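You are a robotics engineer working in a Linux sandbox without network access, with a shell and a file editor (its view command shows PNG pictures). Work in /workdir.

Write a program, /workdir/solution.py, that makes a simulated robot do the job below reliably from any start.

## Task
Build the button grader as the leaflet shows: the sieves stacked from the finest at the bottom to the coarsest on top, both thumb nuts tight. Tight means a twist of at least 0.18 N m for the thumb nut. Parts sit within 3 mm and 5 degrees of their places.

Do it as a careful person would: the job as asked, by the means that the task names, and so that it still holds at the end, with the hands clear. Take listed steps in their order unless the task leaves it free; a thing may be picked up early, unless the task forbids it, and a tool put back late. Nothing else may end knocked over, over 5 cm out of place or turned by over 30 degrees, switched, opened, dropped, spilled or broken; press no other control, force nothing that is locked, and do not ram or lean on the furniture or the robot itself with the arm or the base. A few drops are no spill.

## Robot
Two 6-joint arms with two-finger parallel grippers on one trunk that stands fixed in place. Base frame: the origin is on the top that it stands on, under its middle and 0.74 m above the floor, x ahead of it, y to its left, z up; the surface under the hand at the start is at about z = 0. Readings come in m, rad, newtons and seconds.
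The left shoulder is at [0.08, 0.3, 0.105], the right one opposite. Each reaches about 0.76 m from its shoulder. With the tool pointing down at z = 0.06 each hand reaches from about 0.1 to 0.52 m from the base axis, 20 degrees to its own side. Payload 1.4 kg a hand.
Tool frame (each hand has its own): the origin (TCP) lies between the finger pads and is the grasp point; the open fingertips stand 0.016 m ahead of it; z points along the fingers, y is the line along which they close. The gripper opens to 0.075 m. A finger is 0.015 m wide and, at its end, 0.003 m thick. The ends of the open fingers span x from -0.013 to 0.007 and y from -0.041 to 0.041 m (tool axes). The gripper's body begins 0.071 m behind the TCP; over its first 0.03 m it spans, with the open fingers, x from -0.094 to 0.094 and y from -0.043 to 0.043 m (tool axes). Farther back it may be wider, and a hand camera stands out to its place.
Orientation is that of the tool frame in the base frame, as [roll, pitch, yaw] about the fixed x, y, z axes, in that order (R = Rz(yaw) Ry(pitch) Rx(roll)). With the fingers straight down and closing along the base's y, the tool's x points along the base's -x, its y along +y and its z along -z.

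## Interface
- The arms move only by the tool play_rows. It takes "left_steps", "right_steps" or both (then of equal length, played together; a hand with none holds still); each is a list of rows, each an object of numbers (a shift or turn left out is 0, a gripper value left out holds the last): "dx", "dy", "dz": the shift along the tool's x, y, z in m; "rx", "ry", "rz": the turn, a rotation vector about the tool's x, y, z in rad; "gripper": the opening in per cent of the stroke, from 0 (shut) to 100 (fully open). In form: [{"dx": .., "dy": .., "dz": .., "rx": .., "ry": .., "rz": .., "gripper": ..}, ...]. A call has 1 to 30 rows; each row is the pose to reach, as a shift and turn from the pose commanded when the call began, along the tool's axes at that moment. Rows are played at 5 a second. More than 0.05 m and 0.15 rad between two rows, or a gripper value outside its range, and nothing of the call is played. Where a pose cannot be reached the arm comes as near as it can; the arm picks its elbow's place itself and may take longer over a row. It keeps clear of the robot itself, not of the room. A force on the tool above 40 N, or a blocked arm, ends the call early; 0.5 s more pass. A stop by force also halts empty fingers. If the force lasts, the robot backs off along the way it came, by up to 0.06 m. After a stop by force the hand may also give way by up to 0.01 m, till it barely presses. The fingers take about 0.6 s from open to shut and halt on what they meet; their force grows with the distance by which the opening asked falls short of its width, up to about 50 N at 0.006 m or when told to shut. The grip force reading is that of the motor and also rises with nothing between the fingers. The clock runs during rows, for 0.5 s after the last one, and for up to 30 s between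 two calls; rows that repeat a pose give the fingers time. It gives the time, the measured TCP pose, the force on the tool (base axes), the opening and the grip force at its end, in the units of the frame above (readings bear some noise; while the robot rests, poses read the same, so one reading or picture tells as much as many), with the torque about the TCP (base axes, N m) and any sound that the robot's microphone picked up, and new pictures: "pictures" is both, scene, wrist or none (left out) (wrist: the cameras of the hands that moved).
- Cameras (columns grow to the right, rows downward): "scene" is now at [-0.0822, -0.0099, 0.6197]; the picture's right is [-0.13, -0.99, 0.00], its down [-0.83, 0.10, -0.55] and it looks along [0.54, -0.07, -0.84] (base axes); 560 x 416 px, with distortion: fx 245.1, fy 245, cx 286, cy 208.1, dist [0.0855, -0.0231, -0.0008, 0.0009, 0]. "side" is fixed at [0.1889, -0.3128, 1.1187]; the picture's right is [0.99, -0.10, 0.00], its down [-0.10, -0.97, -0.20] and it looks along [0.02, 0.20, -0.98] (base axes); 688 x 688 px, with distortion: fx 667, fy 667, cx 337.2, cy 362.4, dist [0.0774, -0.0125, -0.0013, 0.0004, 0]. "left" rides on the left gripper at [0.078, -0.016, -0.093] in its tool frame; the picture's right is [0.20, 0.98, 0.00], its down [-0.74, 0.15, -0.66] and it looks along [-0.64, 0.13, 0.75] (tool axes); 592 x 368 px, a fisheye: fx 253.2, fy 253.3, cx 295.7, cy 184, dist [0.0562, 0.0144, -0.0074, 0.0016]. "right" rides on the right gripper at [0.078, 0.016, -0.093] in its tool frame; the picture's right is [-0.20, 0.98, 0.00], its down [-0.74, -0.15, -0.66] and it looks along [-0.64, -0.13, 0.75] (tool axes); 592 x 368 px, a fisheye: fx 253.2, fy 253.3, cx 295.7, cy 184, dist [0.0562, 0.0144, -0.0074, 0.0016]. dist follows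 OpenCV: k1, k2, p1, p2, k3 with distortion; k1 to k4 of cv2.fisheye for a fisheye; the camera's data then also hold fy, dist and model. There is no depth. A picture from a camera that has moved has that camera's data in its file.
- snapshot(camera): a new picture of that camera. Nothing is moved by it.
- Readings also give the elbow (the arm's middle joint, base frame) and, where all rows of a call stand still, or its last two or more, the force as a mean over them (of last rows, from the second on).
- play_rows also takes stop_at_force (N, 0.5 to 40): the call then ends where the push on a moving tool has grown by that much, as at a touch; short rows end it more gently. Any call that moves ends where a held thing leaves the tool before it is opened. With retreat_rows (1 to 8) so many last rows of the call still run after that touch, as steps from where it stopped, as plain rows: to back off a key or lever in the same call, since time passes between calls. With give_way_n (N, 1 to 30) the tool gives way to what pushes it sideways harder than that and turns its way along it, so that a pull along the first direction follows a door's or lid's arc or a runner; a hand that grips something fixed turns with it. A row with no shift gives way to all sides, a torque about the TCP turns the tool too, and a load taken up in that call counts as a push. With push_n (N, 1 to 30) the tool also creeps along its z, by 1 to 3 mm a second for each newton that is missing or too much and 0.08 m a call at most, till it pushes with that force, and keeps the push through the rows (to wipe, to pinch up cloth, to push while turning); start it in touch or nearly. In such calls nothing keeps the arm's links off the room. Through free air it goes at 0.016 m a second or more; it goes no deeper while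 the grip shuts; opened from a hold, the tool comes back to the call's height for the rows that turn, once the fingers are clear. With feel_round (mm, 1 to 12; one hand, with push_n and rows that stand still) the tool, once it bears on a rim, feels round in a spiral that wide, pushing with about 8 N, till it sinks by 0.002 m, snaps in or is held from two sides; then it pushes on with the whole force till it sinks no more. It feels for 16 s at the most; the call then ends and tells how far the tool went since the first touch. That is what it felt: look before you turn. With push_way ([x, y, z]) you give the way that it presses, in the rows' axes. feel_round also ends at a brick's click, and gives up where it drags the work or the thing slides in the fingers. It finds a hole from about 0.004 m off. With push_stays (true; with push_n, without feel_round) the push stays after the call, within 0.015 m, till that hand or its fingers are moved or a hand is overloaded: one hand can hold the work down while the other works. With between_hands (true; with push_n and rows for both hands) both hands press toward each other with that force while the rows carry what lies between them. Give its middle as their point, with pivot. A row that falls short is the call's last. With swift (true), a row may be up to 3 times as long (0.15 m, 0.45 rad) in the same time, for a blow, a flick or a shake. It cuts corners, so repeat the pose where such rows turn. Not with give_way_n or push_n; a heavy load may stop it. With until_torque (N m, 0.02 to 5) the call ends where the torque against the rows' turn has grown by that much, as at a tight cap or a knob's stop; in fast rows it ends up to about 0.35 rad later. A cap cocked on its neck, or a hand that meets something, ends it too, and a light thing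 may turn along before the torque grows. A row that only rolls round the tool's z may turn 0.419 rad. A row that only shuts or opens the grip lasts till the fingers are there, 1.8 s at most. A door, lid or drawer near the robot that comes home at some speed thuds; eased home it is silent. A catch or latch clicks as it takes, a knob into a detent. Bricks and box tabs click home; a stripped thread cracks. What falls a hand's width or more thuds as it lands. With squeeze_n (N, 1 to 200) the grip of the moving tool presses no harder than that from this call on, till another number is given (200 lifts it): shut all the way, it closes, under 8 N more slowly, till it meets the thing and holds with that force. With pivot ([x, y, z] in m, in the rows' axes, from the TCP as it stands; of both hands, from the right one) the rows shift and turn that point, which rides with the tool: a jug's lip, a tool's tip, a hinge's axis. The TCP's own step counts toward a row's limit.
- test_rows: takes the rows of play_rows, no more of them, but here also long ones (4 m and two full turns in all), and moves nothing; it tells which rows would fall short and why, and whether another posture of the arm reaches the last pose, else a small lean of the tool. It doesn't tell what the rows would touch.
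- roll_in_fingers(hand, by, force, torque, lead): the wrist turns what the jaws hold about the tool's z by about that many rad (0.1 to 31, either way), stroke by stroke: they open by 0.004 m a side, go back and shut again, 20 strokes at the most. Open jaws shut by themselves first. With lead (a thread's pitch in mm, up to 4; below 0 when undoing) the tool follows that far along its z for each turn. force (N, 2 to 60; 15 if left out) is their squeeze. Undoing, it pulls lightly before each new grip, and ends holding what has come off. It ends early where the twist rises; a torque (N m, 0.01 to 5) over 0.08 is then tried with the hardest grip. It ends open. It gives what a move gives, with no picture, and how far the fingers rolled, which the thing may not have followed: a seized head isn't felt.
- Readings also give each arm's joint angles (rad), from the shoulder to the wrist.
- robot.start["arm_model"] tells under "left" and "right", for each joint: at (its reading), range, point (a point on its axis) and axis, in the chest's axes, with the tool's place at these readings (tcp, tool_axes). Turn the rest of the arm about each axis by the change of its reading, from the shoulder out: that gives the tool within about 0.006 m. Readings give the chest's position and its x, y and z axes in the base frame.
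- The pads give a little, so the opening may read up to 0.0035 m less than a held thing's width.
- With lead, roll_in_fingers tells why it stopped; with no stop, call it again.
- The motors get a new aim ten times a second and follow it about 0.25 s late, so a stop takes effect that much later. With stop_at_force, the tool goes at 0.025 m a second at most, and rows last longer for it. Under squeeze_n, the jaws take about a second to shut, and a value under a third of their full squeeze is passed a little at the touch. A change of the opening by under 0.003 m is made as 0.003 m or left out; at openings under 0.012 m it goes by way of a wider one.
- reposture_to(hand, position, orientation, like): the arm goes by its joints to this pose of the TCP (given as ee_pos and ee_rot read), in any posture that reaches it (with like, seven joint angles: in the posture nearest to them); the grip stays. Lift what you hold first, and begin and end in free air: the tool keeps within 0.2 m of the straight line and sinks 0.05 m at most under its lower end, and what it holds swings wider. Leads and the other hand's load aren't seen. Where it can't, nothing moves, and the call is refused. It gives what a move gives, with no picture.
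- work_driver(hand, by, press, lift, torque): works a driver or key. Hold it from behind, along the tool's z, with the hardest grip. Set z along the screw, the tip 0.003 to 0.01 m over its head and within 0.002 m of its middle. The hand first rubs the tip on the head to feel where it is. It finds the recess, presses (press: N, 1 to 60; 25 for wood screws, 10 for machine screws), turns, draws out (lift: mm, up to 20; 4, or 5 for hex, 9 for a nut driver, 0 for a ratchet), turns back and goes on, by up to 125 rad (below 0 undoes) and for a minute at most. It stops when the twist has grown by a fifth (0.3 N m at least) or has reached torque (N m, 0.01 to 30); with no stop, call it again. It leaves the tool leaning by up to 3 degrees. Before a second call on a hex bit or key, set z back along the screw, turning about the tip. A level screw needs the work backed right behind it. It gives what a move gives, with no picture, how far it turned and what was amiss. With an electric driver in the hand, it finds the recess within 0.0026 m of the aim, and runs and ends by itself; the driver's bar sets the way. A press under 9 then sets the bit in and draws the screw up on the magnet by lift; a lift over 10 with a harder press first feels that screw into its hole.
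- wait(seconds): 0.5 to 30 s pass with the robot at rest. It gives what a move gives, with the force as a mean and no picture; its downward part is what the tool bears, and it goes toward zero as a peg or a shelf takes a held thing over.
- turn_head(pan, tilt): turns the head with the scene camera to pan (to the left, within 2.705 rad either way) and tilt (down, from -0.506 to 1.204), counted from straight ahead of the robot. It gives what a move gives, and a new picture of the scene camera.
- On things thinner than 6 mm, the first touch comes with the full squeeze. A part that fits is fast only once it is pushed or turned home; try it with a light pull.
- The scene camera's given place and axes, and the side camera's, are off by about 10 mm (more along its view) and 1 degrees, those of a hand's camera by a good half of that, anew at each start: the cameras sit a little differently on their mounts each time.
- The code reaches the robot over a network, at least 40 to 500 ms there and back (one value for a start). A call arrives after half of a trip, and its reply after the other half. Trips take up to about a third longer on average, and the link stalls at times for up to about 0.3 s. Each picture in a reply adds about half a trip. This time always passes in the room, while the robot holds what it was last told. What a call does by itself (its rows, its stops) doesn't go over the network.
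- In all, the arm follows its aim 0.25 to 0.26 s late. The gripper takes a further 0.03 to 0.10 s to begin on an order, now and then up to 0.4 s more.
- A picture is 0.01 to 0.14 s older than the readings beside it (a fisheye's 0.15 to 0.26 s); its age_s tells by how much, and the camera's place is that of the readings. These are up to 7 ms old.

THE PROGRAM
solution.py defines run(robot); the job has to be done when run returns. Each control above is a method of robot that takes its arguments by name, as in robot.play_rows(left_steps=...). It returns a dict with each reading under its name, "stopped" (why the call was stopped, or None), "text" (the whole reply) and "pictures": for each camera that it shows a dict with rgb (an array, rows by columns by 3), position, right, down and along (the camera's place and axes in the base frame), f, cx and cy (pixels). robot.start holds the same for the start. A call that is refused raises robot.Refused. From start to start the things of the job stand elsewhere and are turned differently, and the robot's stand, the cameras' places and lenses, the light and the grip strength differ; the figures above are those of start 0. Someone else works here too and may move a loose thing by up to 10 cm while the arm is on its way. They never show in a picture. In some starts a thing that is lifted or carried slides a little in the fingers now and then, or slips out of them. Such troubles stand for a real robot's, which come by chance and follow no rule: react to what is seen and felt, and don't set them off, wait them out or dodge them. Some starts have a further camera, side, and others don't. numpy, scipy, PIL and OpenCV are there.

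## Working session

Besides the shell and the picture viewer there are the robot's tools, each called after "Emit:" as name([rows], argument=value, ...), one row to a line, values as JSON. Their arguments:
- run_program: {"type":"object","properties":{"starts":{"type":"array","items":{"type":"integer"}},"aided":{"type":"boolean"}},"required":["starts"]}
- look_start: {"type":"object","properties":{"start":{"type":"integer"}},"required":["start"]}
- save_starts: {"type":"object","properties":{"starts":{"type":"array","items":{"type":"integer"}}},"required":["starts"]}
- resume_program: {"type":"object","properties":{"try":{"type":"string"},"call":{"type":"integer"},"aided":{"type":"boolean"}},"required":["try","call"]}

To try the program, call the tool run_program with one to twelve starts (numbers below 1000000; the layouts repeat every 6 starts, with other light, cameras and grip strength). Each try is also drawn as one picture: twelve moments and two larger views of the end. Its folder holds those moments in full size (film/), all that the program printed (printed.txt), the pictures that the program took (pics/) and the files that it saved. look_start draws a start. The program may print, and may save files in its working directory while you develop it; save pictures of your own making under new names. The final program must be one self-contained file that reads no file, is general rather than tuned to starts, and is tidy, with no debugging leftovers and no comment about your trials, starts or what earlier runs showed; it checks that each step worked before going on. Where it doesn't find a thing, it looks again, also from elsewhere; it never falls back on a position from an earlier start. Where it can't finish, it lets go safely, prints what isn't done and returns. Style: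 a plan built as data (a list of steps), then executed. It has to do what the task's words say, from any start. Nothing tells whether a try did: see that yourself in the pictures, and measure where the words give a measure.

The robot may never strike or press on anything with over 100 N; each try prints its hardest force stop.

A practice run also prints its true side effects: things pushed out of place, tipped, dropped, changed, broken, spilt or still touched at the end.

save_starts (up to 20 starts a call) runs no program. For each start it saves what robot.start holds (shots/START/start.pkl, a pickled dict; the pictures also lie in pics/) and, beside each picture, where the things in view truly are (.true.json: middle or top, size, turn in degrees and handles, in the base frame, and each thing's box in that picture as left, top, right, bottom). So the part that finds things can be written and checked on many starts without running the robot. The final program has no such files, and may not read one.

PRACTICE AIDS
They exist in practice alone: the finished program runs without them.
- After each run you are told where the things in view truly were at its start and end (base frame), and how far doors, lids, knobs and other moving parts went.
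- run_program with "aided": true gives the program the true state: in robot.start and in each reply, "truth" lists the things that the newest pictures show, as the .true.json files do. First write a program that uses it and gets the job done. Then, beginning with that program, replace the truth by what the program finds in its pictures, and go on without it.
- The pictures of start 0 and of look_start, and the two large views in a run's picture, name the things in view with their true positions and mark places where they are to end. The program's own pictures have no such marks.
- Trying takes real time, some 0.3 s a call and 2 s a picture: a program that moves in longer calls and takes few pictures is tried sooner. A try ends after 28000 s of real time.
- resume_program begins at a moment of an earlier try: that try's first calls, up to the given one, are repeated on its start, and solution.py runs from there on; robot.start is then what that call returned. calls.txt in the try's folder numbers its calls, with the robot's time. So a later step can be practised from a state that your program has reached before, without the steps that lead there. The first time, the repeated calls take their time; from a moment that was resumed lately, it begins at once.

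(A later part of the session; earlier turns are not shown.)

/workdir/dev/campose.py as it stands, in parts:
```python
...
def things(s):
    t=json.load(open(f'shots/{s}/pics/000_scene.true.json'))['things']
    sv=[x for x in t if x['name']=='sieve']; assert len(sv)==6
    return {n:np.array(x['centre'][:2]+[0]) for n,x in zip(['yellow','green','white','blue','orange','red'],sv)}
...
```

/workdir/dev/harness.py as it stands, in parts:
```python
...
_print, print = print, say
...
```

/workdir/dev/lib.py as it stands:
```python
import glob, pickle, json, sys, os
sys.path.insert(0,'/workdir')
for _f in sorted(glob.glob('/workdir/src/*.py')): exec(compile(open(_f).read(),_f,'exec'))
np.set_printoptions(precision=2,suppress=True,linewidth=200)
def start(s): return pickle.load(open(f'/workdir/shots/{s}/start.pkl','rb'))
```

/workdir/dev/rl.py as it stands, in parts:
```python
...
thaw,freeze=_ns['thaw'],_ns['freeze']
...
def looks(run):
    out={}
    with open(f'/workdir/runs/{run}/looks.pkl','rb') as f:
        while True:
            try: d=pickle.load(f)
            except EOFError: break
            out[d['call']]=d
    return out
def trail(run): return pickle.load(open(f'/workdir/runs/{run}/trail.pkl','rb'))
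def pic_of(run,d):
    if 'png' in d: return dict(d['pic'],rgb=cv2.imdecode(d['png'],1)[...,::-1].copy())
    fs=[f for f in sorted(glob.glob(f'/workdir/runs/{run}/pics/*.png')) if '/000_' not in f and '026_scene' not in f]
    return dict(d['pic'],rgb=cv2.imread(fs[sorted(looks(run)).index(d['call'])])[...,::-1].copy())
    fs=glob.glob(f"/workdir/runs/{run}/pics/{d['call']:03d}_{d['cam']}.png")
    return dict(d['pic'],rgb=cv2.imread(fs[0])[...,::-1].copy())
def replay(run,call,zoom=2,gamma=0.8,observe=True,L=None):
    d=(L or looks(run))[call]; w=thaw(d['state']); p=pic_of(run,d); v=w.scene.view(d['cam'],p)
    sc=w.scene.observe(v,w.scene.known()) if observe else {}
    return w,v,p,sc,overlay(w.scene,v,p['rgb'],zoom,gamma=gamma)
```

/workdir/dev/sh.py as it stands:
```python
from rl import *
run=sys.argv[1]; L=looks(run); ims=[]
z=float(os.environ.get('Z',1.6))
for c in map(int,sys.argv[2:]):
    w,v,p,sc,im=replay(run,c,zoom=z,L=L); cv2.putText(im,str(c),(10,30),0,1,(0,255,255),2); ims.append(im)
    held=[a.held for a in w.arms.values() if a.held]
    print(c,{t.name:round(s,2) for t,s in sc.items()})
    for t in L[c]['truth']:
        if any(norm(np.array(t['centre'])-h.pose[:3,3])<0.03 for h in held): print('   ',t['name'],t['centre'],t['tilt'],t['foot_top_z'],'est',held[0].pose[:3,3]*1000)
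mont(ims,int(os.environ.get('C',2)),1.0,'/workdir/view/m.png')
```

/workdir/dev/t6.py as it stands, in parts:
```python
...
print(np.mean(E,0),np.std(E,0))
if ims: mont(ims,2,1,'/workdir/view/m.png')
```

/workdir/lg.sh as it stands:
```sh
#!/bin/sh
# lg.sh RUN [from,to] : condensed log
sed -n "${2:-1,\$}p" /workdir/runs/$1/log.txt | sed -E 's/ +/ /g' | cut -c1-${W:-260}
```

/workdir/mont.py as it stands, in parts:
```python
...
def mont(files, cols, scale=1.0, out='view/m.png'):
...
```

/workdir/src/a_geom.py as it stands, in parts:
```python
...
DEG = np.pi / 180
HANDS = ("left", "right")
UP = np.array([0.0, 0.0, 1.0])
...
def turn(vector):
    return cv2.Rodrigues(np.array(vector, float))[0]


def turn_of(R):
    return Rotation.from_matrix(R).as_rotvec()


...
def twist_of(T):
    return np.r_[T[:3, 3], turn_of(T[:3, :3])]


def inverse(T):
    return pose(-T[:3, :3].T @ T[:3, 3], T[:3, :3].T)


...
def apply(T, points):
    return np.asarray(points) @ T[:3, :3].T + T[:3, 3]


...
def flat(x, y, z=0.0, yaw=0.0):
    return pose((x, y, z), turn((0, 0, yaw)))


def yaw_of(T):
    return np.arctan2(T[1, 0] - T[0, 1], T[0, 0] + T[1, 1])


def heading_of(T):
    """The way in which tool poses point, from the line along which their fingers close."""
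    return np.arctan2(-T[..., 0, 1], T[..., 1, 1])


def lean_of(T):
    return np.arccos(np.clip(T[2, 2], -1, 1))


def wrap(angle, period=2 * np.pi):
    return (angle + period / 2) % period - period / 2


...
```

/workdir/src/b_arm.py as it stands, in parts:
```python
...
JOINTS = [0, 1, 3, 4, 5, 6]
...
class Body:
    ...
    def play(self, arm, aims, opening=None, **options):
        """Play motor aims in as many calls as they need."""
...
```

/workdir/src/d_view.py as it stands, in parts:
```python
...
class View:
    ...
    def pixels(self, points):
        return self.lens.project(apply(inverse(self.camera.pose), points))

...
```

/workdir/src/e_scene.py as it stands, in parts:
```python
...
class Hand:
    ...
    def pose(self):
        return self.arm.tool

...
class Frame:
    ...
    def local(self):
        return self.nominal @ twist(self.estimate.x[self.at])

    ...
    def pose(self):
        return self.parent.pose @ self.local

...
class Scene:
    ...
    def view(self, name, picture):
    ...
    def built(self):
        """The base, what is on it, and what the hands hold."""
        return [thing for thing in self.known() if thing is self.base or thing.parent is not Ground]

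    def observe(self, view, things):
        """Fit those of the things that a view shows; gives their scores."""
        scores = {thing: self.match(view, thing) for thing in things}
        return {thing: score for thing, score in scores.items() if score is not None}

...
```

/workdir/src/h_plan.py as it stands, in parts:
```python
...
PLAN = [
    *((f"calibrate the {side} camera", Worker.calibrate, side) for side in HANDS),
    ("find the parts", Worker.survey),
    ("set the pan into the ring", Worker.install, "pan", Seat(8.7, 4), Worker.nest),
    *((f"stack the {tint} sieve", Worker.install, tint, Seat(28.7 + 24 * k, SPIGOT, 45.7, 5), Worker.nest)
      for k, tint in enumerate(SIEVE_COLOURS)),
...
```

View /workdir/runs/021_start1/film.png

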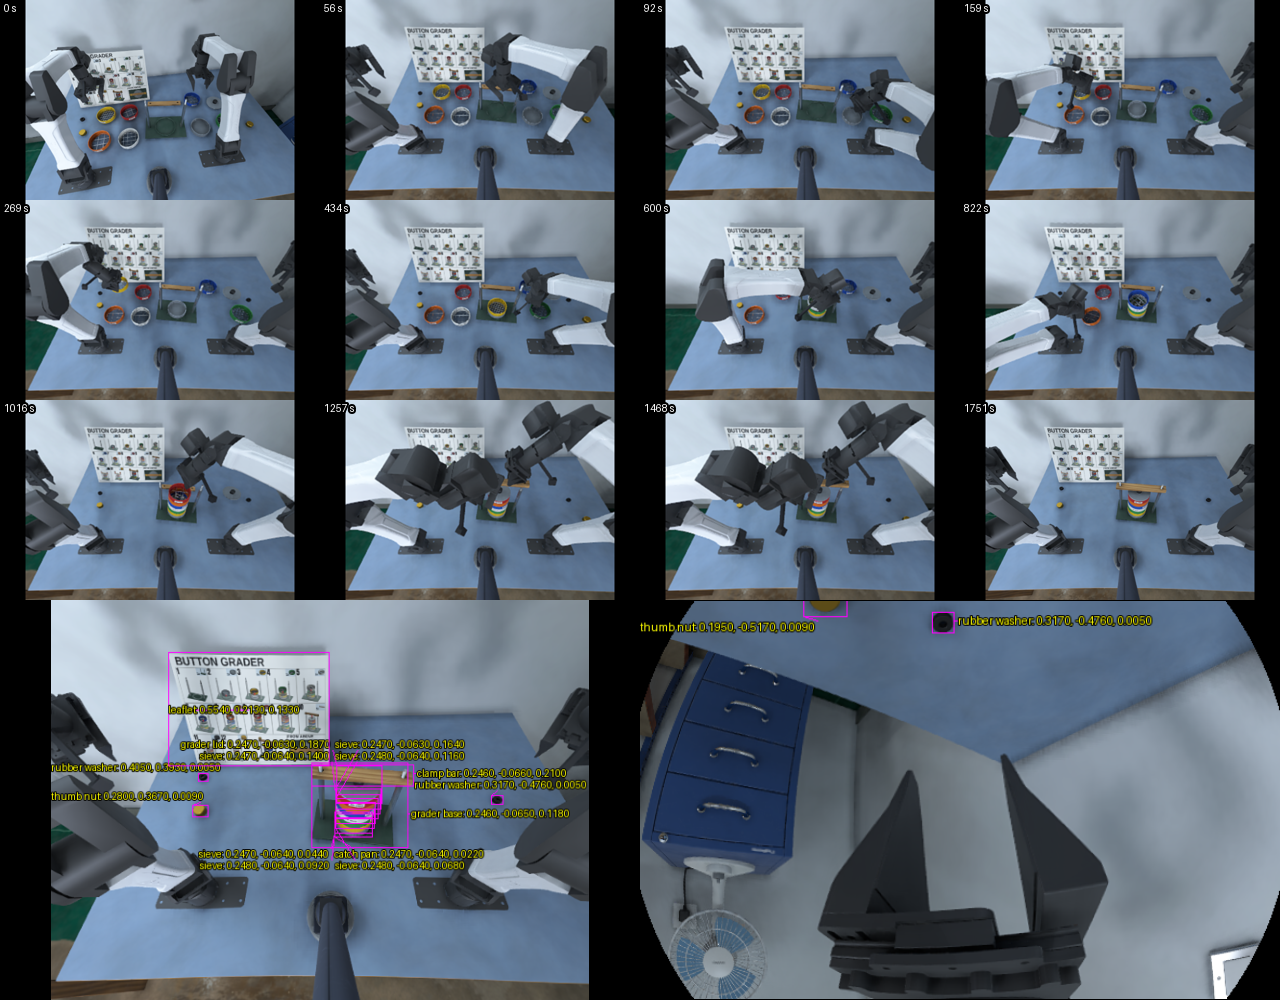

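```bash
cd /workdir && cat > dev/tl.py <<'EOF'
from rl import *
np.set_printoptions(precision=2,floatmode='fixed',suppress=True,linewidth=220)
run=sys.argv[1]; a,b=map(int,sys.argv[2:4]); st=start(0); last={}
for c,name,kw,r in trail(run):
    hand=next((h for h in HANDS if h+'_steps' in kw),None)
    if hand and a<=c<=b:
        rows=kw[hand+'_steps']; q=np.array(r[hand+'_joint angles'])[JOINTS]
        print(c,f"{r['time']:.1f}",hand[0],len(rows),'g',rows[-1].get('gripper') and round(rows[-1]['gripper']),kw.get('squeeze_n',''),'op',round(r[hand+'_opening']*1000,1),r[hand+'_grip_force'],'p',np.round(np.array(r[hand+'_ee_pos'])*1000,1).tolist(),'F',r[hand+'_wrist_force'],'T',r[hand+'_torque'][2],'dq',(q-last.get(hand,q))/DEG,(r.get('stopped') or '')[:60])
    for h in HANDS:
        if h+'_joint angles' in r: last[h]=np.array(r[h+'_joint angles'])[JOINTS]
EOF
python3 dev/tl.py 021_start1 984 997; echo;  python3 dev/tl.py 021_start1 1039 1060; ./lg.sh 021_start1 | awk -F'[][ ]' '($2>=1038 && $2<=1060)' | cut -c1-230
```

```text
984 1580.8 r 26 g None  op 45.8 0.0 p [269.8, -446.9, 248.6] F [2.8, -1.3, 3.3] T 0.12 dq [-73.68   0.74  -2.01   4.01  27.27  36.10] 
985 1585.9 l 21 g 59  op 44.1 0.1 p [354.9, 390.5, 80.4] F [6.7, 1.4, 2.4] T 0.01 dq [-105.77    1.09   42.00  -38.50  -42.97  -40.28] 
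988 1589.7 l 6 g None  op 44.1 0.0 p [355.6, 390.2, 39.4] F [-1.1, 0.9, 4.4] T -0.14 dq [  0.17   2.81   8.25 -11.52   0.40   0.40] 
991 1593.0 l 4 g None  op 44.1 0.0 p [355.6, 387.6, 19.1] F [-0.2, 1.1, 4.5] T -0.12 dq [ 0.86  2.64  2.75 -4.58  0.69  0.40] 
994 1596.3 l 4 g None  op 44.1 0.0 p [354.4, 386.0, 18.7] F [0.0, -1.0, -1.0] T 0.05 dq [-0.29 -0.11  0.00  0.69 -0.97 -0.29] 
995 1601.1 l 6 g 0.0 8 op 0.0 31.9 p [354.4, 386.5, 20.2] F [0.2, -0.6, 1.2] T 0.04 dq [-0.17 -0.29  0.00  0.06 -0.34  0.11] 
996 1603.4 l 6 g 59 200 op 44.4 0.1 p [354.4, 386.7, 20.3] F [0.2, -1.2, 0.0] T 0.04 dq [ 0.00  0.00 -0.06  0.00  0.00 -0.11] 
997 1605.4 l 6 g None  op 44.4 0.0 p [353.4, 386.0, 55.9] F [0.9, -1.0, -5.4] T 0.03 dq [ 0.00 -3.84 -6.13 10.54  0.00  0.11] 

1039 1676.9 l 14 g 59  op 44.4 0.0 p [376.1, 388.2, 83.8] F [7.3, 1.4, 2.5] T 0.13 dq [-10.89 -11.97   8.48 -13.12 -33.80 -62.85] 
1042 1680.6 l 6 g None  op 44.4 0.1 p [374.5, 396.8, 39.6] F [0.5, -1.1, 4.7] T 0.0 dq [ -0.80   3.55   7.51 -11.29   1.26  -1.15] 
1045 1683.9 l 4 g None  op 44.4 0.0 p [375.3, 394.8, 20.6] F [-0.3, 0.0, 4.8] T 0.01 dq [-0.11  2.81  1.89 -3.72 -0.69  0.57] 
1048 1687.2 l 4 g None  op 44.4 0.0 p [373.4, 396.9, 19.5] F [1.2, 0.1, 0.3] T 0.04 dq [ 0.00  0.00  0.00  0.40  0.80 -0.40] 
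1049 1690.5 l 6 g 0.0 8 op 17.5 0.3 p [373.8, 397.1, 20.4] F [-0.8, 0.0, -0.5] T 0.01 dq [ 0.11 -0.06  0.00  0.11  0.11  0.00] stopped in row 5 (left hand): the force on the tool passed i
1050 1692.7 l 7 g None  op 17.5 0.0 p [371.9, 396.0, 75.9] F [0.2, -1.4, -5.2] T 0.02 dq [ 0.00 -5.21 -9.34 15.18  0.00  0.11] 
1057 1698.7 l 1 g None  op 17.5 0.1 p [373.4, 395.2, 80.4] F [0.0, -1.2, -4.9] T 0.04 dq [-0.11  0.00 -0.80  0.63 -0.63  0.00] 
1058 1701.5 l 10 g None  op 17.5 0.1 p [375.3, 396.2, 22.5] F [0.5, -0.4, 4.9] T 0.08 dq [ -0.40   5.33   9.91 -15.81  -0.80  -0.11] 
1059 1703.6 l 6 g 59 200 op 44.4 0.1 p [376.3, 395.9, 22.9] F [1.3, -0.4, -0.3] T -0.02 dq [ 0.11  0.00  0.00 -0.17  0.00  0.00] 
1060 1705.8 l 7 g None  op 44.4 0.1 p [373.9, 395.3, 80.5] F [0.0, -0.9, -5.2] T 0.0 dq [ 0.00 -5.50 -9.40 15.30  0.11  0.11] 
[1038 1673s] chose 5.66 left 145.0 [-7.3 0.0 17.0 0.0 0.0 0.0]
[1041 1678s] look left left washer:0.94 | base [-5.7 -5.4 0.6] tilt 0.1/0 yaw -0.7; left washer [ -4.5 -14.0 -0.5] tilt 0.3/0;
[1044 1682s] look left left washer:0.91 | base [-5.7 -5.4 0.6] tilt 0.1/0 yaw -0.7; left washer [ -4.3 -13.4 -0.5] tilt 0.3/0;
[1047 1685s] look left left washer:0.89 | base [-5.7 -5.4 0.6] tilt 0.1/0 yaw -0.7; left washer [ -3.6 -13.2 -0.5] tilt 0.3/0;
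[1049 1690s] STOPPED stopped in row 5 (left hand): the force on the tool passed its limit at 40 N (the readings are from after the stop); the commanded pose is now the measured one
[1052 1694s] look left | left washer [ -8.0 -14.0 55.0] tilt 0.5/0; base [-5.7 -5.4 0.6] tilt 0.1/0 yaw -0.7;
[1054 1696s] look left | left washer [ -7.8 -14.0 55.4] tilt 0.5/0; base [-5.7 -5.4 0.6] tilt 0.1/0 yaw -0.7;
[1056 1697s] look left | left washer [ -7.7 -13.9 55.7] tilt 0.4/0; base [-5.7 -5.4 0.6] tilt 0.1/0 yaw -0.7;
[1056 1697s] Trying to put the left washer on: the left washer is no longer seen in the fingers.
[1060 1706s] chose 5.5 left 145.0 [-7.3 0.0 17.0 0.0 0.0 0.0]
```

```bash
cd /workdir && cat > dev/zm.py <<'EOF'
from rl import *
# zoomed crops round a thing: zm.py RUN thing half calls...
run,name,half=sys.argv[1],sys.argv[2],int(sys.argv[3]); L=looks(run); ims=[]; z=float(os.environ.get('Z',4))
for c in map(int,sys.argv[4:]):
    w,v,p,sc,im=replay(run,c,zoom=z,L=L,gamma=float(os.environ.get('G',0.7)))
    if os.environ.get('RAW'): im=cv2.resize((255*(p['rgb'][...,::-1]/255)**0.7).astype(np.uint8),None,fx=z,fy=z,interpolation=cv2.INTER_CUBIC)
    t=w.things[name]; u=v.pixels(apply(t.pose,UP*t.shape.height/2)); 
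    im=cv2.getRectSubPix(im,(int(2*half*z),int(1.4*half*z)),tuple(float(x) for x in (u+0.5)*z)); cv2.putText(im,f"{c} {sc.get(t,0):.2f}",(10,30),0,1,(0,255,255),2); ims.append(im)
mont(ims,int(os.environ.get('C',2)),1.0,'/workdir/view/m.png')
EOF
python3 dev/zm.py 021_start1 "left washer" 70 993 1007 1047 1052
```

```text
Traceback (most recent call last):
  File "/workdir/dev/zm.py", line 5, in <module>
    w,v,p,sc,im=replay(run,c,zoom=z,L=L,gamma=float(os.environ.get('G',0.7)))
                ~~~~~~^^^^^^^^^^^^^^^^^^^^^^^^^^^^^^^^^^^^^^^^^^^^^^^^^^^^^^^
  File "/workdir/dev/rl.py", line 25, in replay
    d=(L or looks(run))[call]; w=thaw(d['state']); p=pic_of(run,d); v=w.scene.view(d['cam'],p)
      ~~~~~~~~~~~~~~~~~^^^^^^
KeyError: 1007
```

View /workdir/view/m.png

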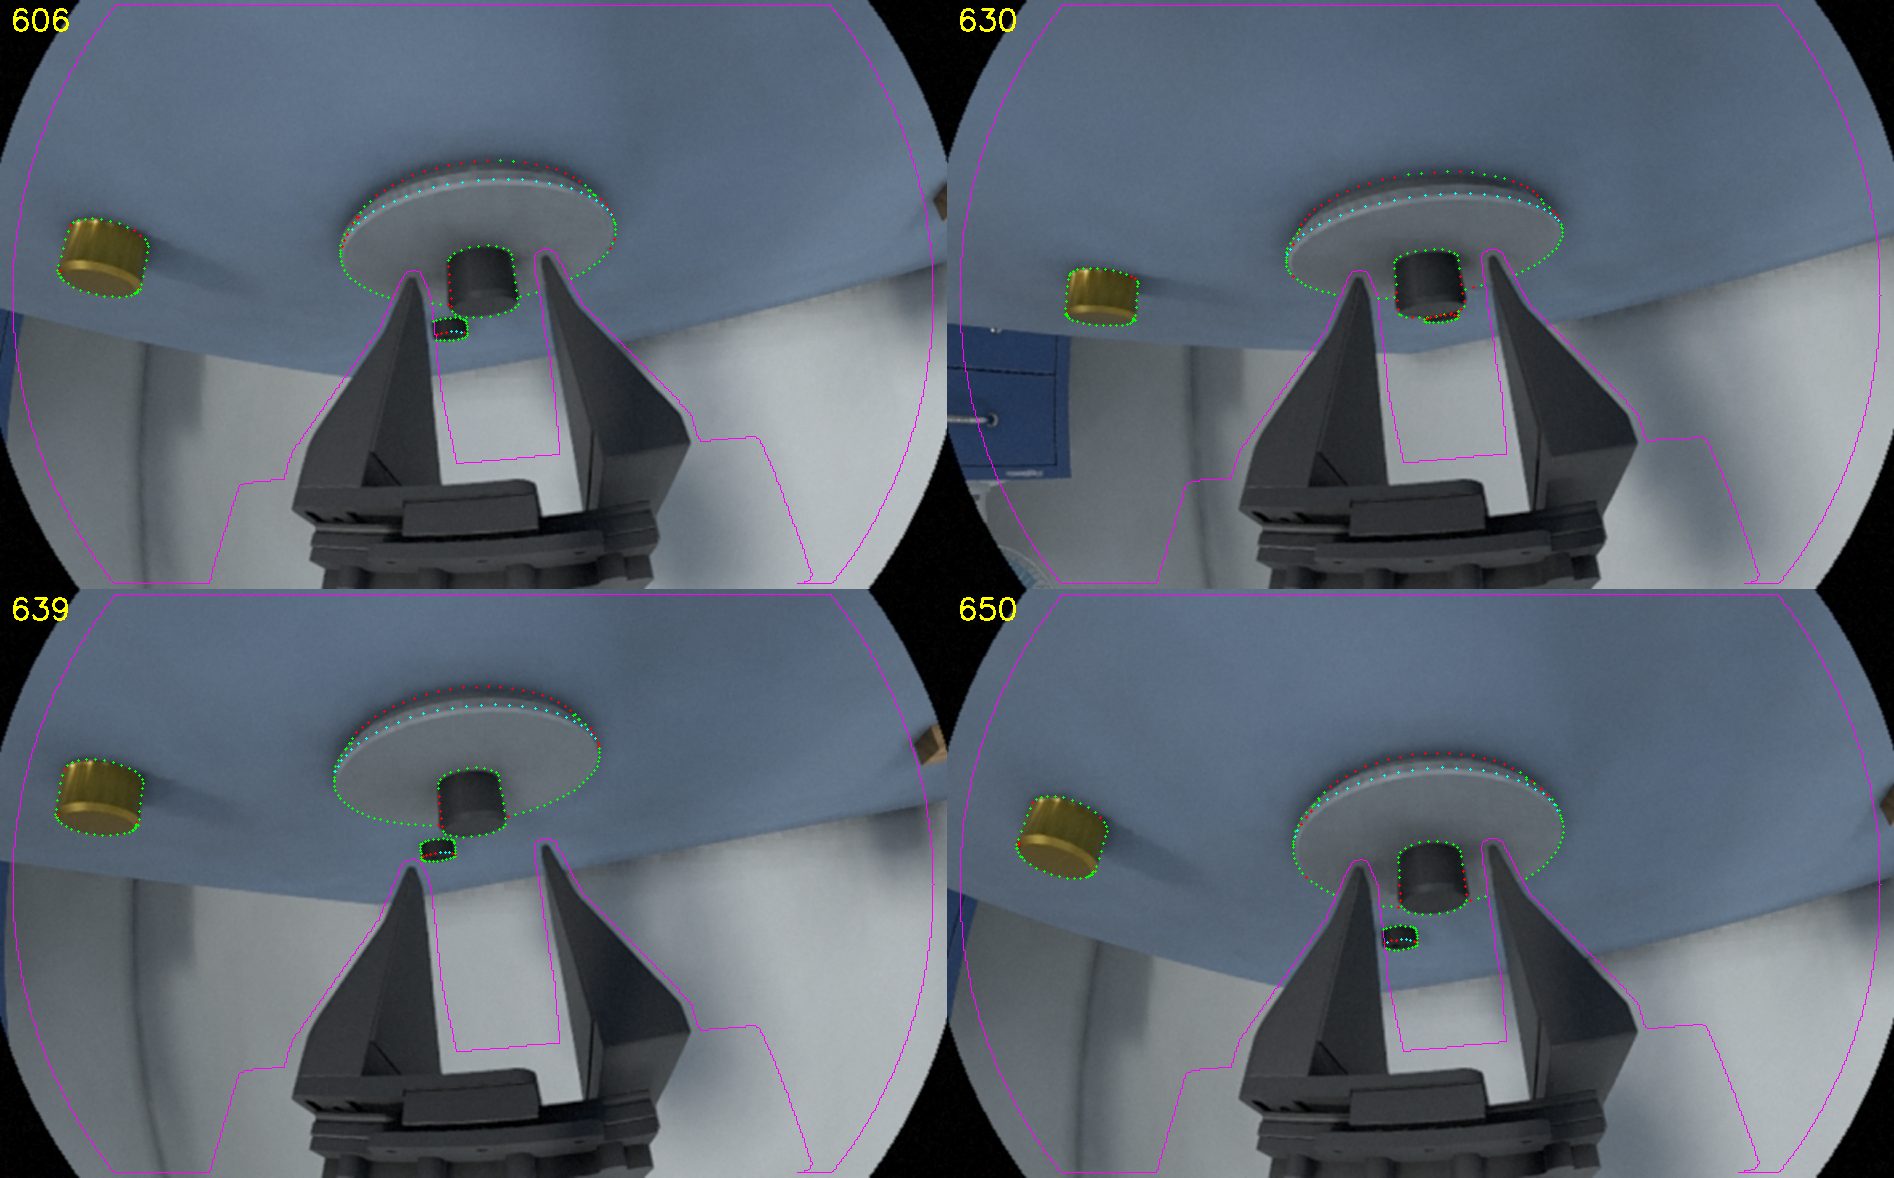

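```bash
cd /workdir && ./lg.sh 021_start1 | awk -F'[][ ]' '($2>=984 && $2<=1087)' | grep look | cut -c1-30,90-200 | head -30; python3 dev/zm.py 021_start1 "left washer" 70 990 993 1047 1052
```

```text
[987 1587s] look left left wasasher [ -1.8 -10.7 -0.4] tilt 0.2/0;
[990 1591s] look left left wasasher [ -4.2 -13.8 -0.5] tilt 0.2/0;
[993 1594s] look left left wasasher [ -4.3 -13.9 -0.5] tilt 0.2/0;
[1000 1609s] look left left wawasher [ -8.1 -13.6 -0.5] tilt 0.2/0;
[1003 1612s] look left left wawasher [ -5.2 -13.3 -0.5] tilt 0.2/0;
[1006 1616s] look left left wawasher [ -4.7 -13.5 -0.5] tilt 0.2/0;
[1014 1632s] look left left wawasher [-10.0 -14.1 -0.5] tilt 0.2/0;
[1017 1635s] look left left wawasher [ -5.2 -13.0 -0.5] tilt 0.3/0;
[1020 1638s] look left left wawasher [ -5.2 -13.2 -0.5] tilt 0.3/0;
[1027 1654s] look left left wawasher [ -3.7 -14.8 -0.5] tilt 0.3/0;
[1030 1657s] look left left wawasher [ -3.1 -14.9 -0.5] tilt 0.3/0;
[1033 1661s] look left left wawasher [ -2.1 -14.9 -0.5] tilt 0.3/0;
[1041 1678s] look left left wawasher [ -4.5 -14.0 -0.5] tilt 0.3/0;
[1044 1682s] look left left wawasher [ -4.3 -13.4 -0.5] tilt 0.3/0;
[1047 1685s] look left left wawasher [ -3.6 -13.2 -0.5] tilt 0.3/0;
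[1052 1694s] look left | left tilt 0.1/0 yaw -0.7;
[1054 1696s] look left | left tilt 0.1/0 yaw -0.7;
[1056 1697s] look left | left tilt 0.1/0 yaw -0.7;
[1063 1709s] look left left wawasher [ -4.2 -10.5 -0.5] tilt 0.0/0;
[1066 1713s] look left left wawasher [-4.3 -9.5 -0.5] tilt 0.0/0;
[1069 1716s] look left left wawasher [ -3.8 -10.3 -0.5] tilt 0.0/0;
[1076 1730s] look left left wawasher [-9.9 -9.2 -0.5] tilt 0.0/0;
[1079 1734s] look left left wawasher [-8.7 -8.7 -0.5] tilt 0.1/0;
[1082 1737s] look left left wawasher [ -7.4 -10.0 -0.5] tilt 0.1/0;
```

View /workdir/view/m.png

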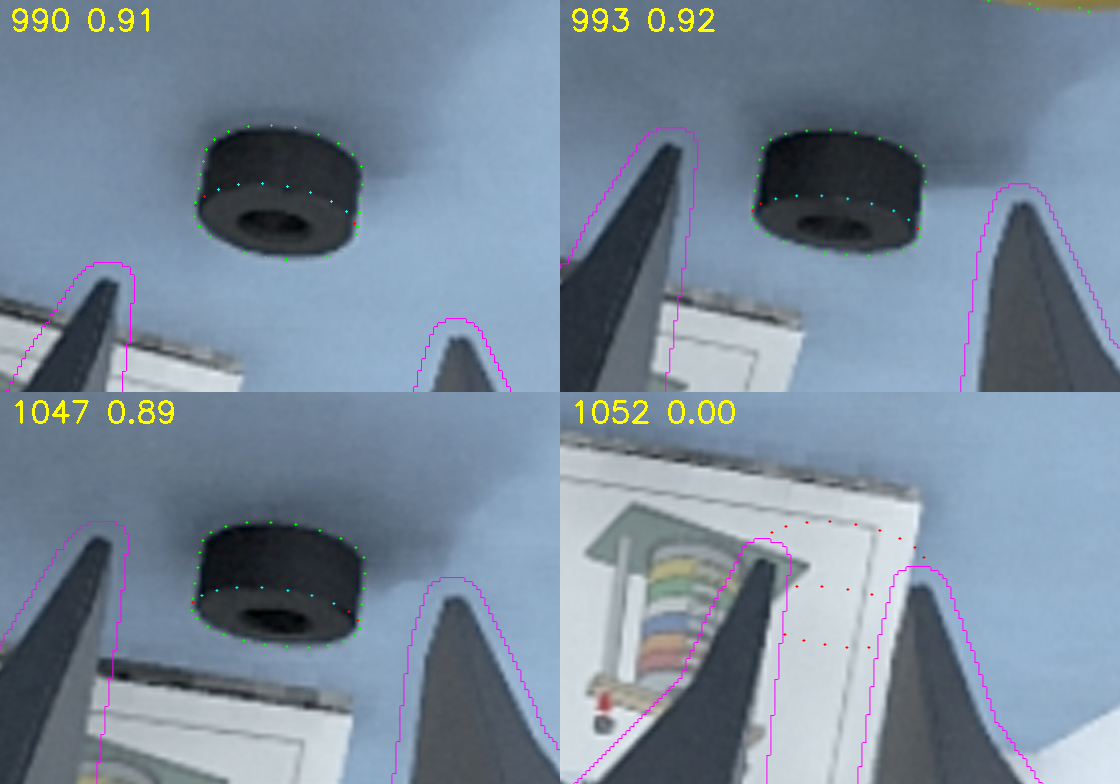

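```bash
cd /workdir && python3 - <<'EOF'
import sys; sys.path.insert(0,'/workdir/dev')
from rl import *
run='021_start1'; L=looks(run); prev=None
for c,d in L.items():
    if c<984: continue
    t=[t for t in d['truth'] if t['name']=='rubber washer' and t['centre'][1]>0]
    w=thaw(d['state']); a=w.arms['left']; T=a.tool; th=w.things['left washer']
    if t: print(c,t[0]['centre'],t[0]['size'],t[0]['tilt'],'head',round(heading_of(T)/DEG),'tilt',round(180-lean_of(T)/DEG),'in tool',apply(inverse(T),apply(th.pose,UP*0.005))*1000,'tcp z',round(T[2,3]*1000,1))
EOF
cat dev/e1.py | head -40
```

```text
987 [0.369, 0.392, 0.005] [0.023, 0.023, 0.01] 0 head 15 tilt 35 in tool [37.0 -6.5 64.2] tcp z 78.9
990 [0.369, 0.392, 0.005] [0.023, 0.023, 0.01] 0 head 15 tilt 36 in tool [12.4 -1.5 29.4] tcp z 36.1
993 [0.369, 0.392, 0.005] [0.023, 0.023, 0.01] 0 head 15 tilt 35 in tool [ 2.0 -1.3 13.0] tcp z 16.8
1000 [0.374, 0.392, 0.005] [0.023, 0.023, 0.01] 0 head 15 tilt 41 in tool [44.9 -1.7 62.0] tcp z 81.3
1003 [0.374, 0.392, 0.005] [0.023, 0.023, 0.01] 0 head 15 tilt 41 in tool [14.2  2.2 26.5] tcp z 34.4
1006 [0.374, 0.392, 0.005] [0.023, 0.023, 0.01] 0 head 15 tilt 41 in tool [ 2.3  1.9 12.7] tcp z 16.2
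1014 [0.381, 0.393, 0.005] [0.023, 0.023, 0.01] 0 head 15 tilt 35 in tool [36.0  0.2 65.2] tcp z 79.0
1017 [0.381, 0.393, 0.005] [0.023, 0.023, 0.01] 0 head 15 tilt 36 in tool [15.5  0.7 27.6] tcp z 36.4
1020 [0.381, 0.393, 0.005] [0.023, 0.023, 0.01] 0 head 15 tilt 35 in tool [ 1.3  0.5 15.0] tcp z 18.0
1027 [0.386, 0.394, 0.005] [0.023, 0.023, 0.01] 0 head 60 tilt 31 in tool [32.2 -1.6 66.8] tcp z 78.9
1030 [0.386, 0.394, 0.005] [0.023, 0.023, 0.01] 0 head 60 tilt 31 in tool [12.2  3.1 30.1] tcp z 37.2
1033 [0.386, 0.394, 0.005] [0.023, 0.023, 0.01] 0 head 60 tilt 30 in tool [ 2.7  2.5 14.9] tcp z 19.2
1041 [0.388, 0.396, 0.005] [0.023, 0.023, 0.01] 0 head 0 tilt 36 in tool [40.2  0.0 64.5] tcp z 80.8
1044 [0.388, 0.396, 0.005] [0.023, 0.023, 0.01] 0 head 0 tilt 36 in tool [13.3 -1.7 28.7] tcp z 36.1
1047 [0.388, 0.396, 0.005] [0.023, 0.023, 0.01] 0 head 0 tilt 35 in tool [ 1.8 -0.4 13.5] tcp z 17.1
1052 [0.39, 0.397, 0.005] [0.023, 0.023, 0.01] 0 head 0 tilt 35 in tool [ 2.7 -0.0 15.0] tcp z 74.5
1054 [0.39, 0.397, 0.005] [0.023, 0.023, 0.01] 0 head 0 tilt 35 in tool [ 2.7 -0.0 15.0] tcp z 74.9
1056 [0.39, 0.397, 0.005] [0.023, 0.023, 0.01] 0 head 0 tilt 35 in tool [ 2.7 -0.0 15.0] tcp z 75.1
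1063 [0.39, 0.397, 0.005] [0.023, 0.023, 0.01] 0 head -15 tilt 35 in tool [36.0 -1.1 65.6] tcp z 79.4
1066 [0.39, 0.397, 0.005] [0.023, 0.023, 0.01] 0 head -15 tilt 36 in tool [14.9 -2.8 27.1] tcp z 35.7
1069 [0.39, 0.397, 0.005] [0.023, 0.023, 0.01] 0 head -15 tilt 36 in tool [ 2.5 -0.6 14.1] tcp z 17.9
1076 [0.398, 0.394, 0.005] [0.023, 0.023, 0.01] 0 head 0 tilt 46 in tool [48.5 -0.6 55.0] tcp z 78.2
1079 [0.398, 0.394, 0.005] [0.023, 0.023, 0.01] 0 head 0 tilt 46 in tool [17.4  0.9 26.0] tcp z 35.6
1082 [0.398, 0.394, 0.005] [0.023, 0.023, 0.01] 0 head 0 tilt 45 in tool [ 2.5 -0.8 14.9] tcp z 17.2
def run(robot):
    x=X(robot); b,L,R=x.b,x.L,x.R
    try:
        x.go(L,tool_pose([0.36,0.3,0.32],0,45*DEG)); x.go(R,tool_pose([0.36,-0.3,0.32],0,45*DEG))
        x.go(R,tool_pose([0.33,-0.06,0.36],60*DEG,55*DEG))
        for yaw,tilt,roll,op in ((0,45,0,75),(0,45,0,20),(0,45,90,75),(0,45,90,20),(0,45,-90,75),(0,45,-90,20),(-50,85,0,75),(-50,85,0,20)):
            x.go(L,tool_pose([0.40,0.13,0.33],yaw*DEG,tilt*DEG)@twist([0,0,0,0,0,roll*DEG]),op*MM); b.grip(L,op*MM)
            x.snap(f'grip {yaw} {tilt} {roll} {op}','right','scene','side')
        x.go(L,tool_pose([0.36,0.3,0.32],0,45*DEG),0.03)
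        def show(tag,name):
            x.go(L,tool_pose([0.36,0.3,0.32],0,45*DEG))
            for roll,tilt,z in ((0,35,0.33),(-60,35,0.33),(0,35,0.45),(0,90,0.38),(-90,90,0.38),(90,90,0.38)):
                T=tool_pose([0.42,0.10,z],-20*DEG,max(tilt,50 if z>0.4 else 42)*DEG)@twist([0,0,0,0,0,roll*DEG])
                x.go(L,T); tr=x.snap(f'{tag} {roll} {tilt} {z}','right','left')
                t=x.near(tr,name,L.tool[:3,3]); print(tag,apply(inverse(L.tool),t['centre'])*1000,t['tilt'])
            x.go(L,tool_pose([0.36,0.3,0.32],0,45*DEG))
        def pick(tag,name,T,op,squeeze=200):
            x.go(L,raised(T,0.07),op); b.line(L,T); b.settle(L,T); x.snap(tag+' open','left')
            b.grip(L,0,6); print(tag,'opening',L.opening); x.snap(tag+' shut','left')
            b.line(L,raised(T,0.07)); show(tag,name)
            x.go(L,raised(T,0.07)); b.line(L,raised(T,0.002)); b.settle(L,raised(T,0.001)); b.grip(L,op); b.line(L,raised(T,0.07))
        pick('yellow','sieve',tool_pose([0.368,0.26+0.0485,0.022],0,25*DEG),0.03)
        pick('nut','thumb nut',tool_pose([0.273,0.393,0.017],0.4,25*DEG),0.06)
        pick('washer','rubber washer',tool_pose([0.391,0.391,0.017],0.3,25*DEG),0.05)
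    finally: x.save()
```

```bash
cd /workdir && cat > dev/lu.py <<'EOF'
from rl import *
np.set_printoptions(precision=1,floatmode='fixed',suppress=True,linewidth=220)
run=sys.argv[1]; a,b=map(int,sys.argv[2:4]); L=looks(run)
def rel(w,t,seat):
    T=inverse(w.base.pose@seat.local)@t.pose
    return np.r_[T[:3,3]*1000-(0,0,seat.depth),turn_of((T@flat(0,0,0,-yaw_of(T)))[:3,:3])[:2]/DEG,wrap(yaw_of(T),np.pi)/DEG]
for c,d in L.items():
    if not a<=c<=b: continue
    w=thaw(d['state']); arm=[x for x in w.arms.values() if x.held]
    if not arm: continue
    arm=arm[0]; t=arm.held; seat=[s for s in PLAN if len(s)>3 and s[2]==t.name][0][3]
    before=rel(w,t,seat); loc=t.local.copy(); play=arm.play.copy()
    v=w.scene.view(d['cam'],pic_of(run,d)); sc=w.scene.observe(v,w.scene.built())
    tr={x['name']:x for x in d['truth']}; nm={'bar':'clamp bar'}.get(t.name); s=''
    if nm in tr and 'grader base' in tr:
        B=tr['grader base']; o=turn((0,0,-yaw_of(w.base.pose)))@(np.array(tr[nm]['centre'])-B['centre'])*1000; s=f"true {o[:2]} z {tr[nm]['foot_top_z']} yaw {tr[nm]['yaw']-B['yaw']}"
    print(c,d['cam'][0],before,'->',rel(w,t,seat),f"{sc.get(t,0):.2f} {sc.get(w.base,0):.2f}",'dloc',twist_of(inverse(loc)@t.local)[:3]*1000,s)
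EOF
python3 dev/lu.py 021_start1 710 765; python3 dev/tl.py 021_start1 714 745 | cut -d' ' -f1,3,4,20- | cut -c1-150
```

```text
712 r [-3.1  2.3  3.4  0.0 -0.0 -0.1] -> [-0.5  1.0  0.7  0.6  0.3 -0.1] 0.86 0.75 dloc [ 0.4 -0.1 -0.2] true [1.7 2.2] z [0.236, 0.251] yaw 1.0
713 l [-0.5  1.0  0.7  0.6  0.3 -0.1] -> [ 0.9  0.6 -0.7  0.4  0.4 -0.0] 0.71 0.95 dloc [ 0.4 -0.2 -0.4] true [1.7 2.2] z [0.236, 0.251] yaw 1.0
719 r [ 0.6 -1.1  4.2 -0.8 -0.6  0.2] -> [-0.7 -1.1  3.2 -0.5 -0.2 -0.2] 0.80 0.66 dloc [-0.0  0.1  0.1] true [0.0 0.0] z [0.24, 0.256] yaw 1.0
720 l [-0.7 -1.1  3.2 -0.5 -0.2 -0.2] -> [-0.6 -1.1  3.2 -0.9 -0.3 -0.2] 0.78 0.93 dloc [ 0.1 -0.0  0.0] true [0.0 0.0] z [0.24, 0.256] yaw 1.0
726 r [-1.6  1.3  3.3 -0.3 -0.5  0.4] -> [-1.3  0.9  3.4  0.0 -0.4  0.2] 0.86 0.70 dloc [-0.2 -0.0  0.0] true [-1.2  1.9] z [0.24, 0.257] yaw 1.0
727 l [-1.3  0.9  3.4  0.0 -0.4  0.2] -> [-1.2  0.9  3.5 -0.3 -0.5  0.2] 0.75 0.91 dloc [ 0.1 -0.0  0.0] true [-1.2  1.9] z [0.24, 0.257] yaw 1.0
732 r [-1.9  1.6  3.6  0.4 -0.7  0.0] -> [-0.8  2.1  4.3  0.7 -0.9  0.1] 0.88 0.88 dloc [-0.1  0.1  0.1] true [-0.4  3.0] z [0.24, 0.258] yaw 1.0
733 l [-0.8  2.1  4.3  0.7 -0.9  0.1] -> [-0.8  2.1  4.4  0.4 -1.1  0.1] 0.77 0.92 dloc [0.0 0.0 0.1] true [-0.4  3.0] z [0.24, 0.258] yaw 1.0
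739 r [-2.1  1.5  3.8  0.2 -0.8  0.3] -> [-2.7  2.0  3.1  0.7 -0.6  0.4] 0.88 0.82 dloc [-0.1 -0.0 -0.1] true [-2.3  2.7] z [0.24, 0.256] yaw 1.0
740 l [-2.7  2.0  3.1  0.7 -0.6  0.4] -> [-2.6  2.0  3.1  0.3 -0.6  0.4] 0.76 0.93 dloc [0.1 0.0 0.0] true [-2.3  2.7] z [0.24, 0.256] yaw 1.0
746 r [-1.5  1.6  4.0  0.6 -1.0  0.1] -> [-2.7  0.6  3.1  0.7 -0.6 -0.3] 0.86 0.73 dloc [ 0.0  0.0 -0.1] true [-2.2  1.7] z [0.24, 0.256] yaw 0.0
747 l [-2.7  0.6  3.1  0.7 -0.6 -0.3] -> [-2.7  0.6  3.2  0.3 -0.6 -0.3] 0.75 0.92 dloc [-0.0  0.0  0.1] true [-2.2  1.7] z [0.24, 0.256] yaw 0.0
753 r [-1.4  1.6  4.0  0.4 -1.1  0.0] -> [-0.2  1.7  4.9  0.7 -1.4  0.1] 0.84 0.82 dloc [-0.0 -0.0 -0.1] true [-0.4  3.0] z [0.24, 0.26] yaw 1.0
754 l [-0.2  1.7  4.9  0.7 -1.4  0.1] -> [-0.0  1.7  4.9  0.3 -1.5  0.2] 0.81 0.93 dloc [ 0.1 -0.0  0.0] true [-0.4  3.0] z [0.24, 0.26] yaw 1.0
760 r [-2.7  3.0  3.9  0.8 -1.0  0.3] -> [-3.2  3.2  3.6  1.2 -0.9  0.4] 0.88 0.79 dloc [-0.1  0.0  0.0] true [-3.6  4.6] z [0.24, 0.257] yaw 1.0
761 l [-3.2  3.2  3.6  1.2 -0.9  0.4] -> [-3.1  3.2  3.5  0.9 -0.9  0.4] 0.80 0.91 dloc [0.0 0.0 0.0] true [-3.6  4.6] z [0.24, 0.257] yaw 1.0
714 r 4 -0.06 dq [-0.34 -1.09 -0.11  0.74  0.34 -0.80] 
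715 r 4 0.07 dq [ 0.00  0.69  0.00 -0.23 -0.74  0.17] 
716 r 4 0.02 dq [ 0.00 -0.40  0.11 -0.97  0.80  0.34] 
717 r 4 -0.05 dq [-0.06  0.11  0.00  0.29  0.00  0.00] 
721 r 4 -0.07 dq [-0.34 -0.11 -0.11  0.57 -0.97  0.00] 
722 r 4 0.07 dq [ 0.00  0.00  0.00 -0.06 -0.40 -0.80] 
723 r 4 0.04 dq [-0.06  0.00  0.00  0.00  0.40  0.11] 
724 r 4 0.03 dq [0.00 0.00 0.00 0.00 0.00 0.17] 
728 r 4 -0.07 dq [-0.23  0.00  0.00  0.40 -0.11  0.00] 
729 r 4 -0.1 dq [-0.29  0.00  0.00 -0.34 -0.46  0.23] 
730 r 4 -0.02 dq [ 0.11  0.00  0.00  0.00 -0.40  0.00] 
734 r 4 0.0 dq [0.00 0.00 0.11 0.23 0.69 0.00] 
735 r 4 -0.01 dq [0.00 0.00 0.00 0.11 0.17 0.00] 
736 r 4 0.01 dq [ 0.00  0.00 -0.11  0.17 -0.69  0.00] 
737 r 4 -0.05 dq [-0.11  0.00  0.11  0.00  0.00 -0.74] 
741 r 4 0.05 dq [ 0.00  0.00 -0.11 -0.29 -0.17  0.23] 
742 r 4 0.0 dq [ 0.00  0.00  0.11 -0.63  0.46  0.29] 
743 r 4 -0.01 dq [0.00 0.00 0.00 0.34 0.11 0.11] 
744 r 4 -0.01 dq [ 0.00  0.00 -0.11  0.29  0.00  0.17] 
```

```bash
cd /workdir && for r in "822 828" "856 862" "970 977"; do python3 dev/lu.py 021_start1 $r; python3 dev/tl.py 021_start1 $r | cut -d' ' -f1,3,4,10- | cut -c1-150; done; python3 dev/sh.py 021_start1 827 828 975 976 >/dev/null
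```

```text
823 r [-1.4  1.7  3.5  1.2 -0.7  0.0] -> [-1.2  1.8  3.4  1.5 -0.7 -0.1] 0.82 0.76 dloc [ 0.1 -0.0 -0.0] true [-1.3  2.9] z [0.24, 0.257] yaw 1.0
824 l [-1.2  1.8  3.4  1.5 -0.7 -0.1] -> [-1.2  1.8  3.3  1.2 -0.7 -0.1] 0.80 0.93 dloc [-0.0 -0.0 -0.0] true [-1.3  2.9] z [0.24, 0.257] yaw 1.0
827 r [ 1.5 -0.3 -2.8  2.1 -0.0 -0.0] -> [ 2.1 -0.5 -2.1  2.2 -0.3 -0.1] 0.86 0.81 dloc [ 0.1 -0.1  0.0] true [1.9 1.2] z [0.235, 0.251] yaw 1.0
828 l [ 2.1 -0.5 -2.1  2.2 -0.3 -0.1] -> [ 1.9 -0.4 -1.8  1.9 -0.3 -0.1] 0.78 0.98 dloc [-0.1  0.0  0.1] true [1.9 1.2] z [0.235, 0.251] yaw 1.0
825 r 7 60.1 p [238.7, -87.4, 265.6] F [-4.2, -1.4, -0.6] T -0.02 dq [-0.11  1.20  0.34 -0.29 -0.23  0.00] 
857 r [-1.6  1.5  3.6  0.2 -0.2  0.1] -> [-1.6  1.9  3.5  0.6 -0.2  0.1] 0.84 0.76 dloc [ 0.1 -0.0 -0.1] true [-2.4  3.7] z [0.241, 0.256] yaw 1.0
858 l [-1.6  1.9  3.5  0.6 -0.2  0.1] -> [-1.8  2.0  3.7  0.3 -0.3  0.1] 0.77 0.93 dloc [-0.1  0.0  0.1] true [-2.4  3.7] z [0.241, 0.256] yaw 1.0
861 r [ 1.5 -1.5 -2.7  1.3  0.7  0.1] -> [ 2.2 -0.9 -1.8  1.6  0.0  0.1] 0.86 0.94 dloc [ 0.2 -0.1 -0.0] true [2.0 0.2] z [0.236, 0.251] yaw 1.0
862 l [ 2.2 -0.9 -1.8  1.6  0.0  0.1] -> [ 2.2 -0.9 -1.7  1.4 -0.0  0.1] 0.72 0.92 dloc [-0.0  0.0  0.1] true [2.0 0.2] z [0.236, 0.251] yaw 1.0
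859 r 7 60.3 p [238.6, -86.6, 266.1] F [-3.0, -2.2, -2.3] T 0.01 dq [ 0.00  1.72 -0.11 -0.17 -0.29 -0.06] 
971 r [-1.2  1.6  3.3  0.2 -0.8  0.0] -> [-1.4  1.2  3.1  0.4 -0.7 -0.1] 0.89 0.60 dloc [-0.0 -0.0 -0.0] true [-1.3  2.9] z [0.24, 0.257] yaw 1.0
972 l [-1.4  1.2  3.1  0.4 -0.7 -0.1] -> [-1.4  1.3  3.1  0.2 -0.7 -0.0] 0.72 0.91 dloc [-0.0 -0.0  0.0] true [-1.3  2.9] z [0.24, 0.257] yaw 1.0
975 r [ 0.9 -1.3 -3.0  1.0  0.0 -0.0] -> [ 1.1 -1.6 -2.8  1.2  0.0 -0.1] 0.89 0.61 dloc [-0.0 -0.0 -0.0] true [ 1.1 -0.9] z [0.235, 0.25] yaw 1.0
976 l [ 1.1 -1.6 -2.8  1.2  0.0 -0.1] -> [ 1.0 -1.5 -2.6  0.9 -0.0 -0.1] 0.73 0.94 dloc [-0.1  0.0  0.1] true [ 1.1 -0.9] z [0.235, 0.25] yaw 1.0
973 r 6 59.6 p [238.4, -88.3, 266.4] F [-2.6, -1.4, 1.5] T -0.06 dq [ 0.11  1.20  0.23 -0.29  0.11  0.00] 
977 r 13 60.4 p [237.3, -89.6, 234.5] F [4.6, -0.1, 5.4] T 0.05 dq [ 0.29 -4.01 10.71 -7.73  0.80  0.52] 
```

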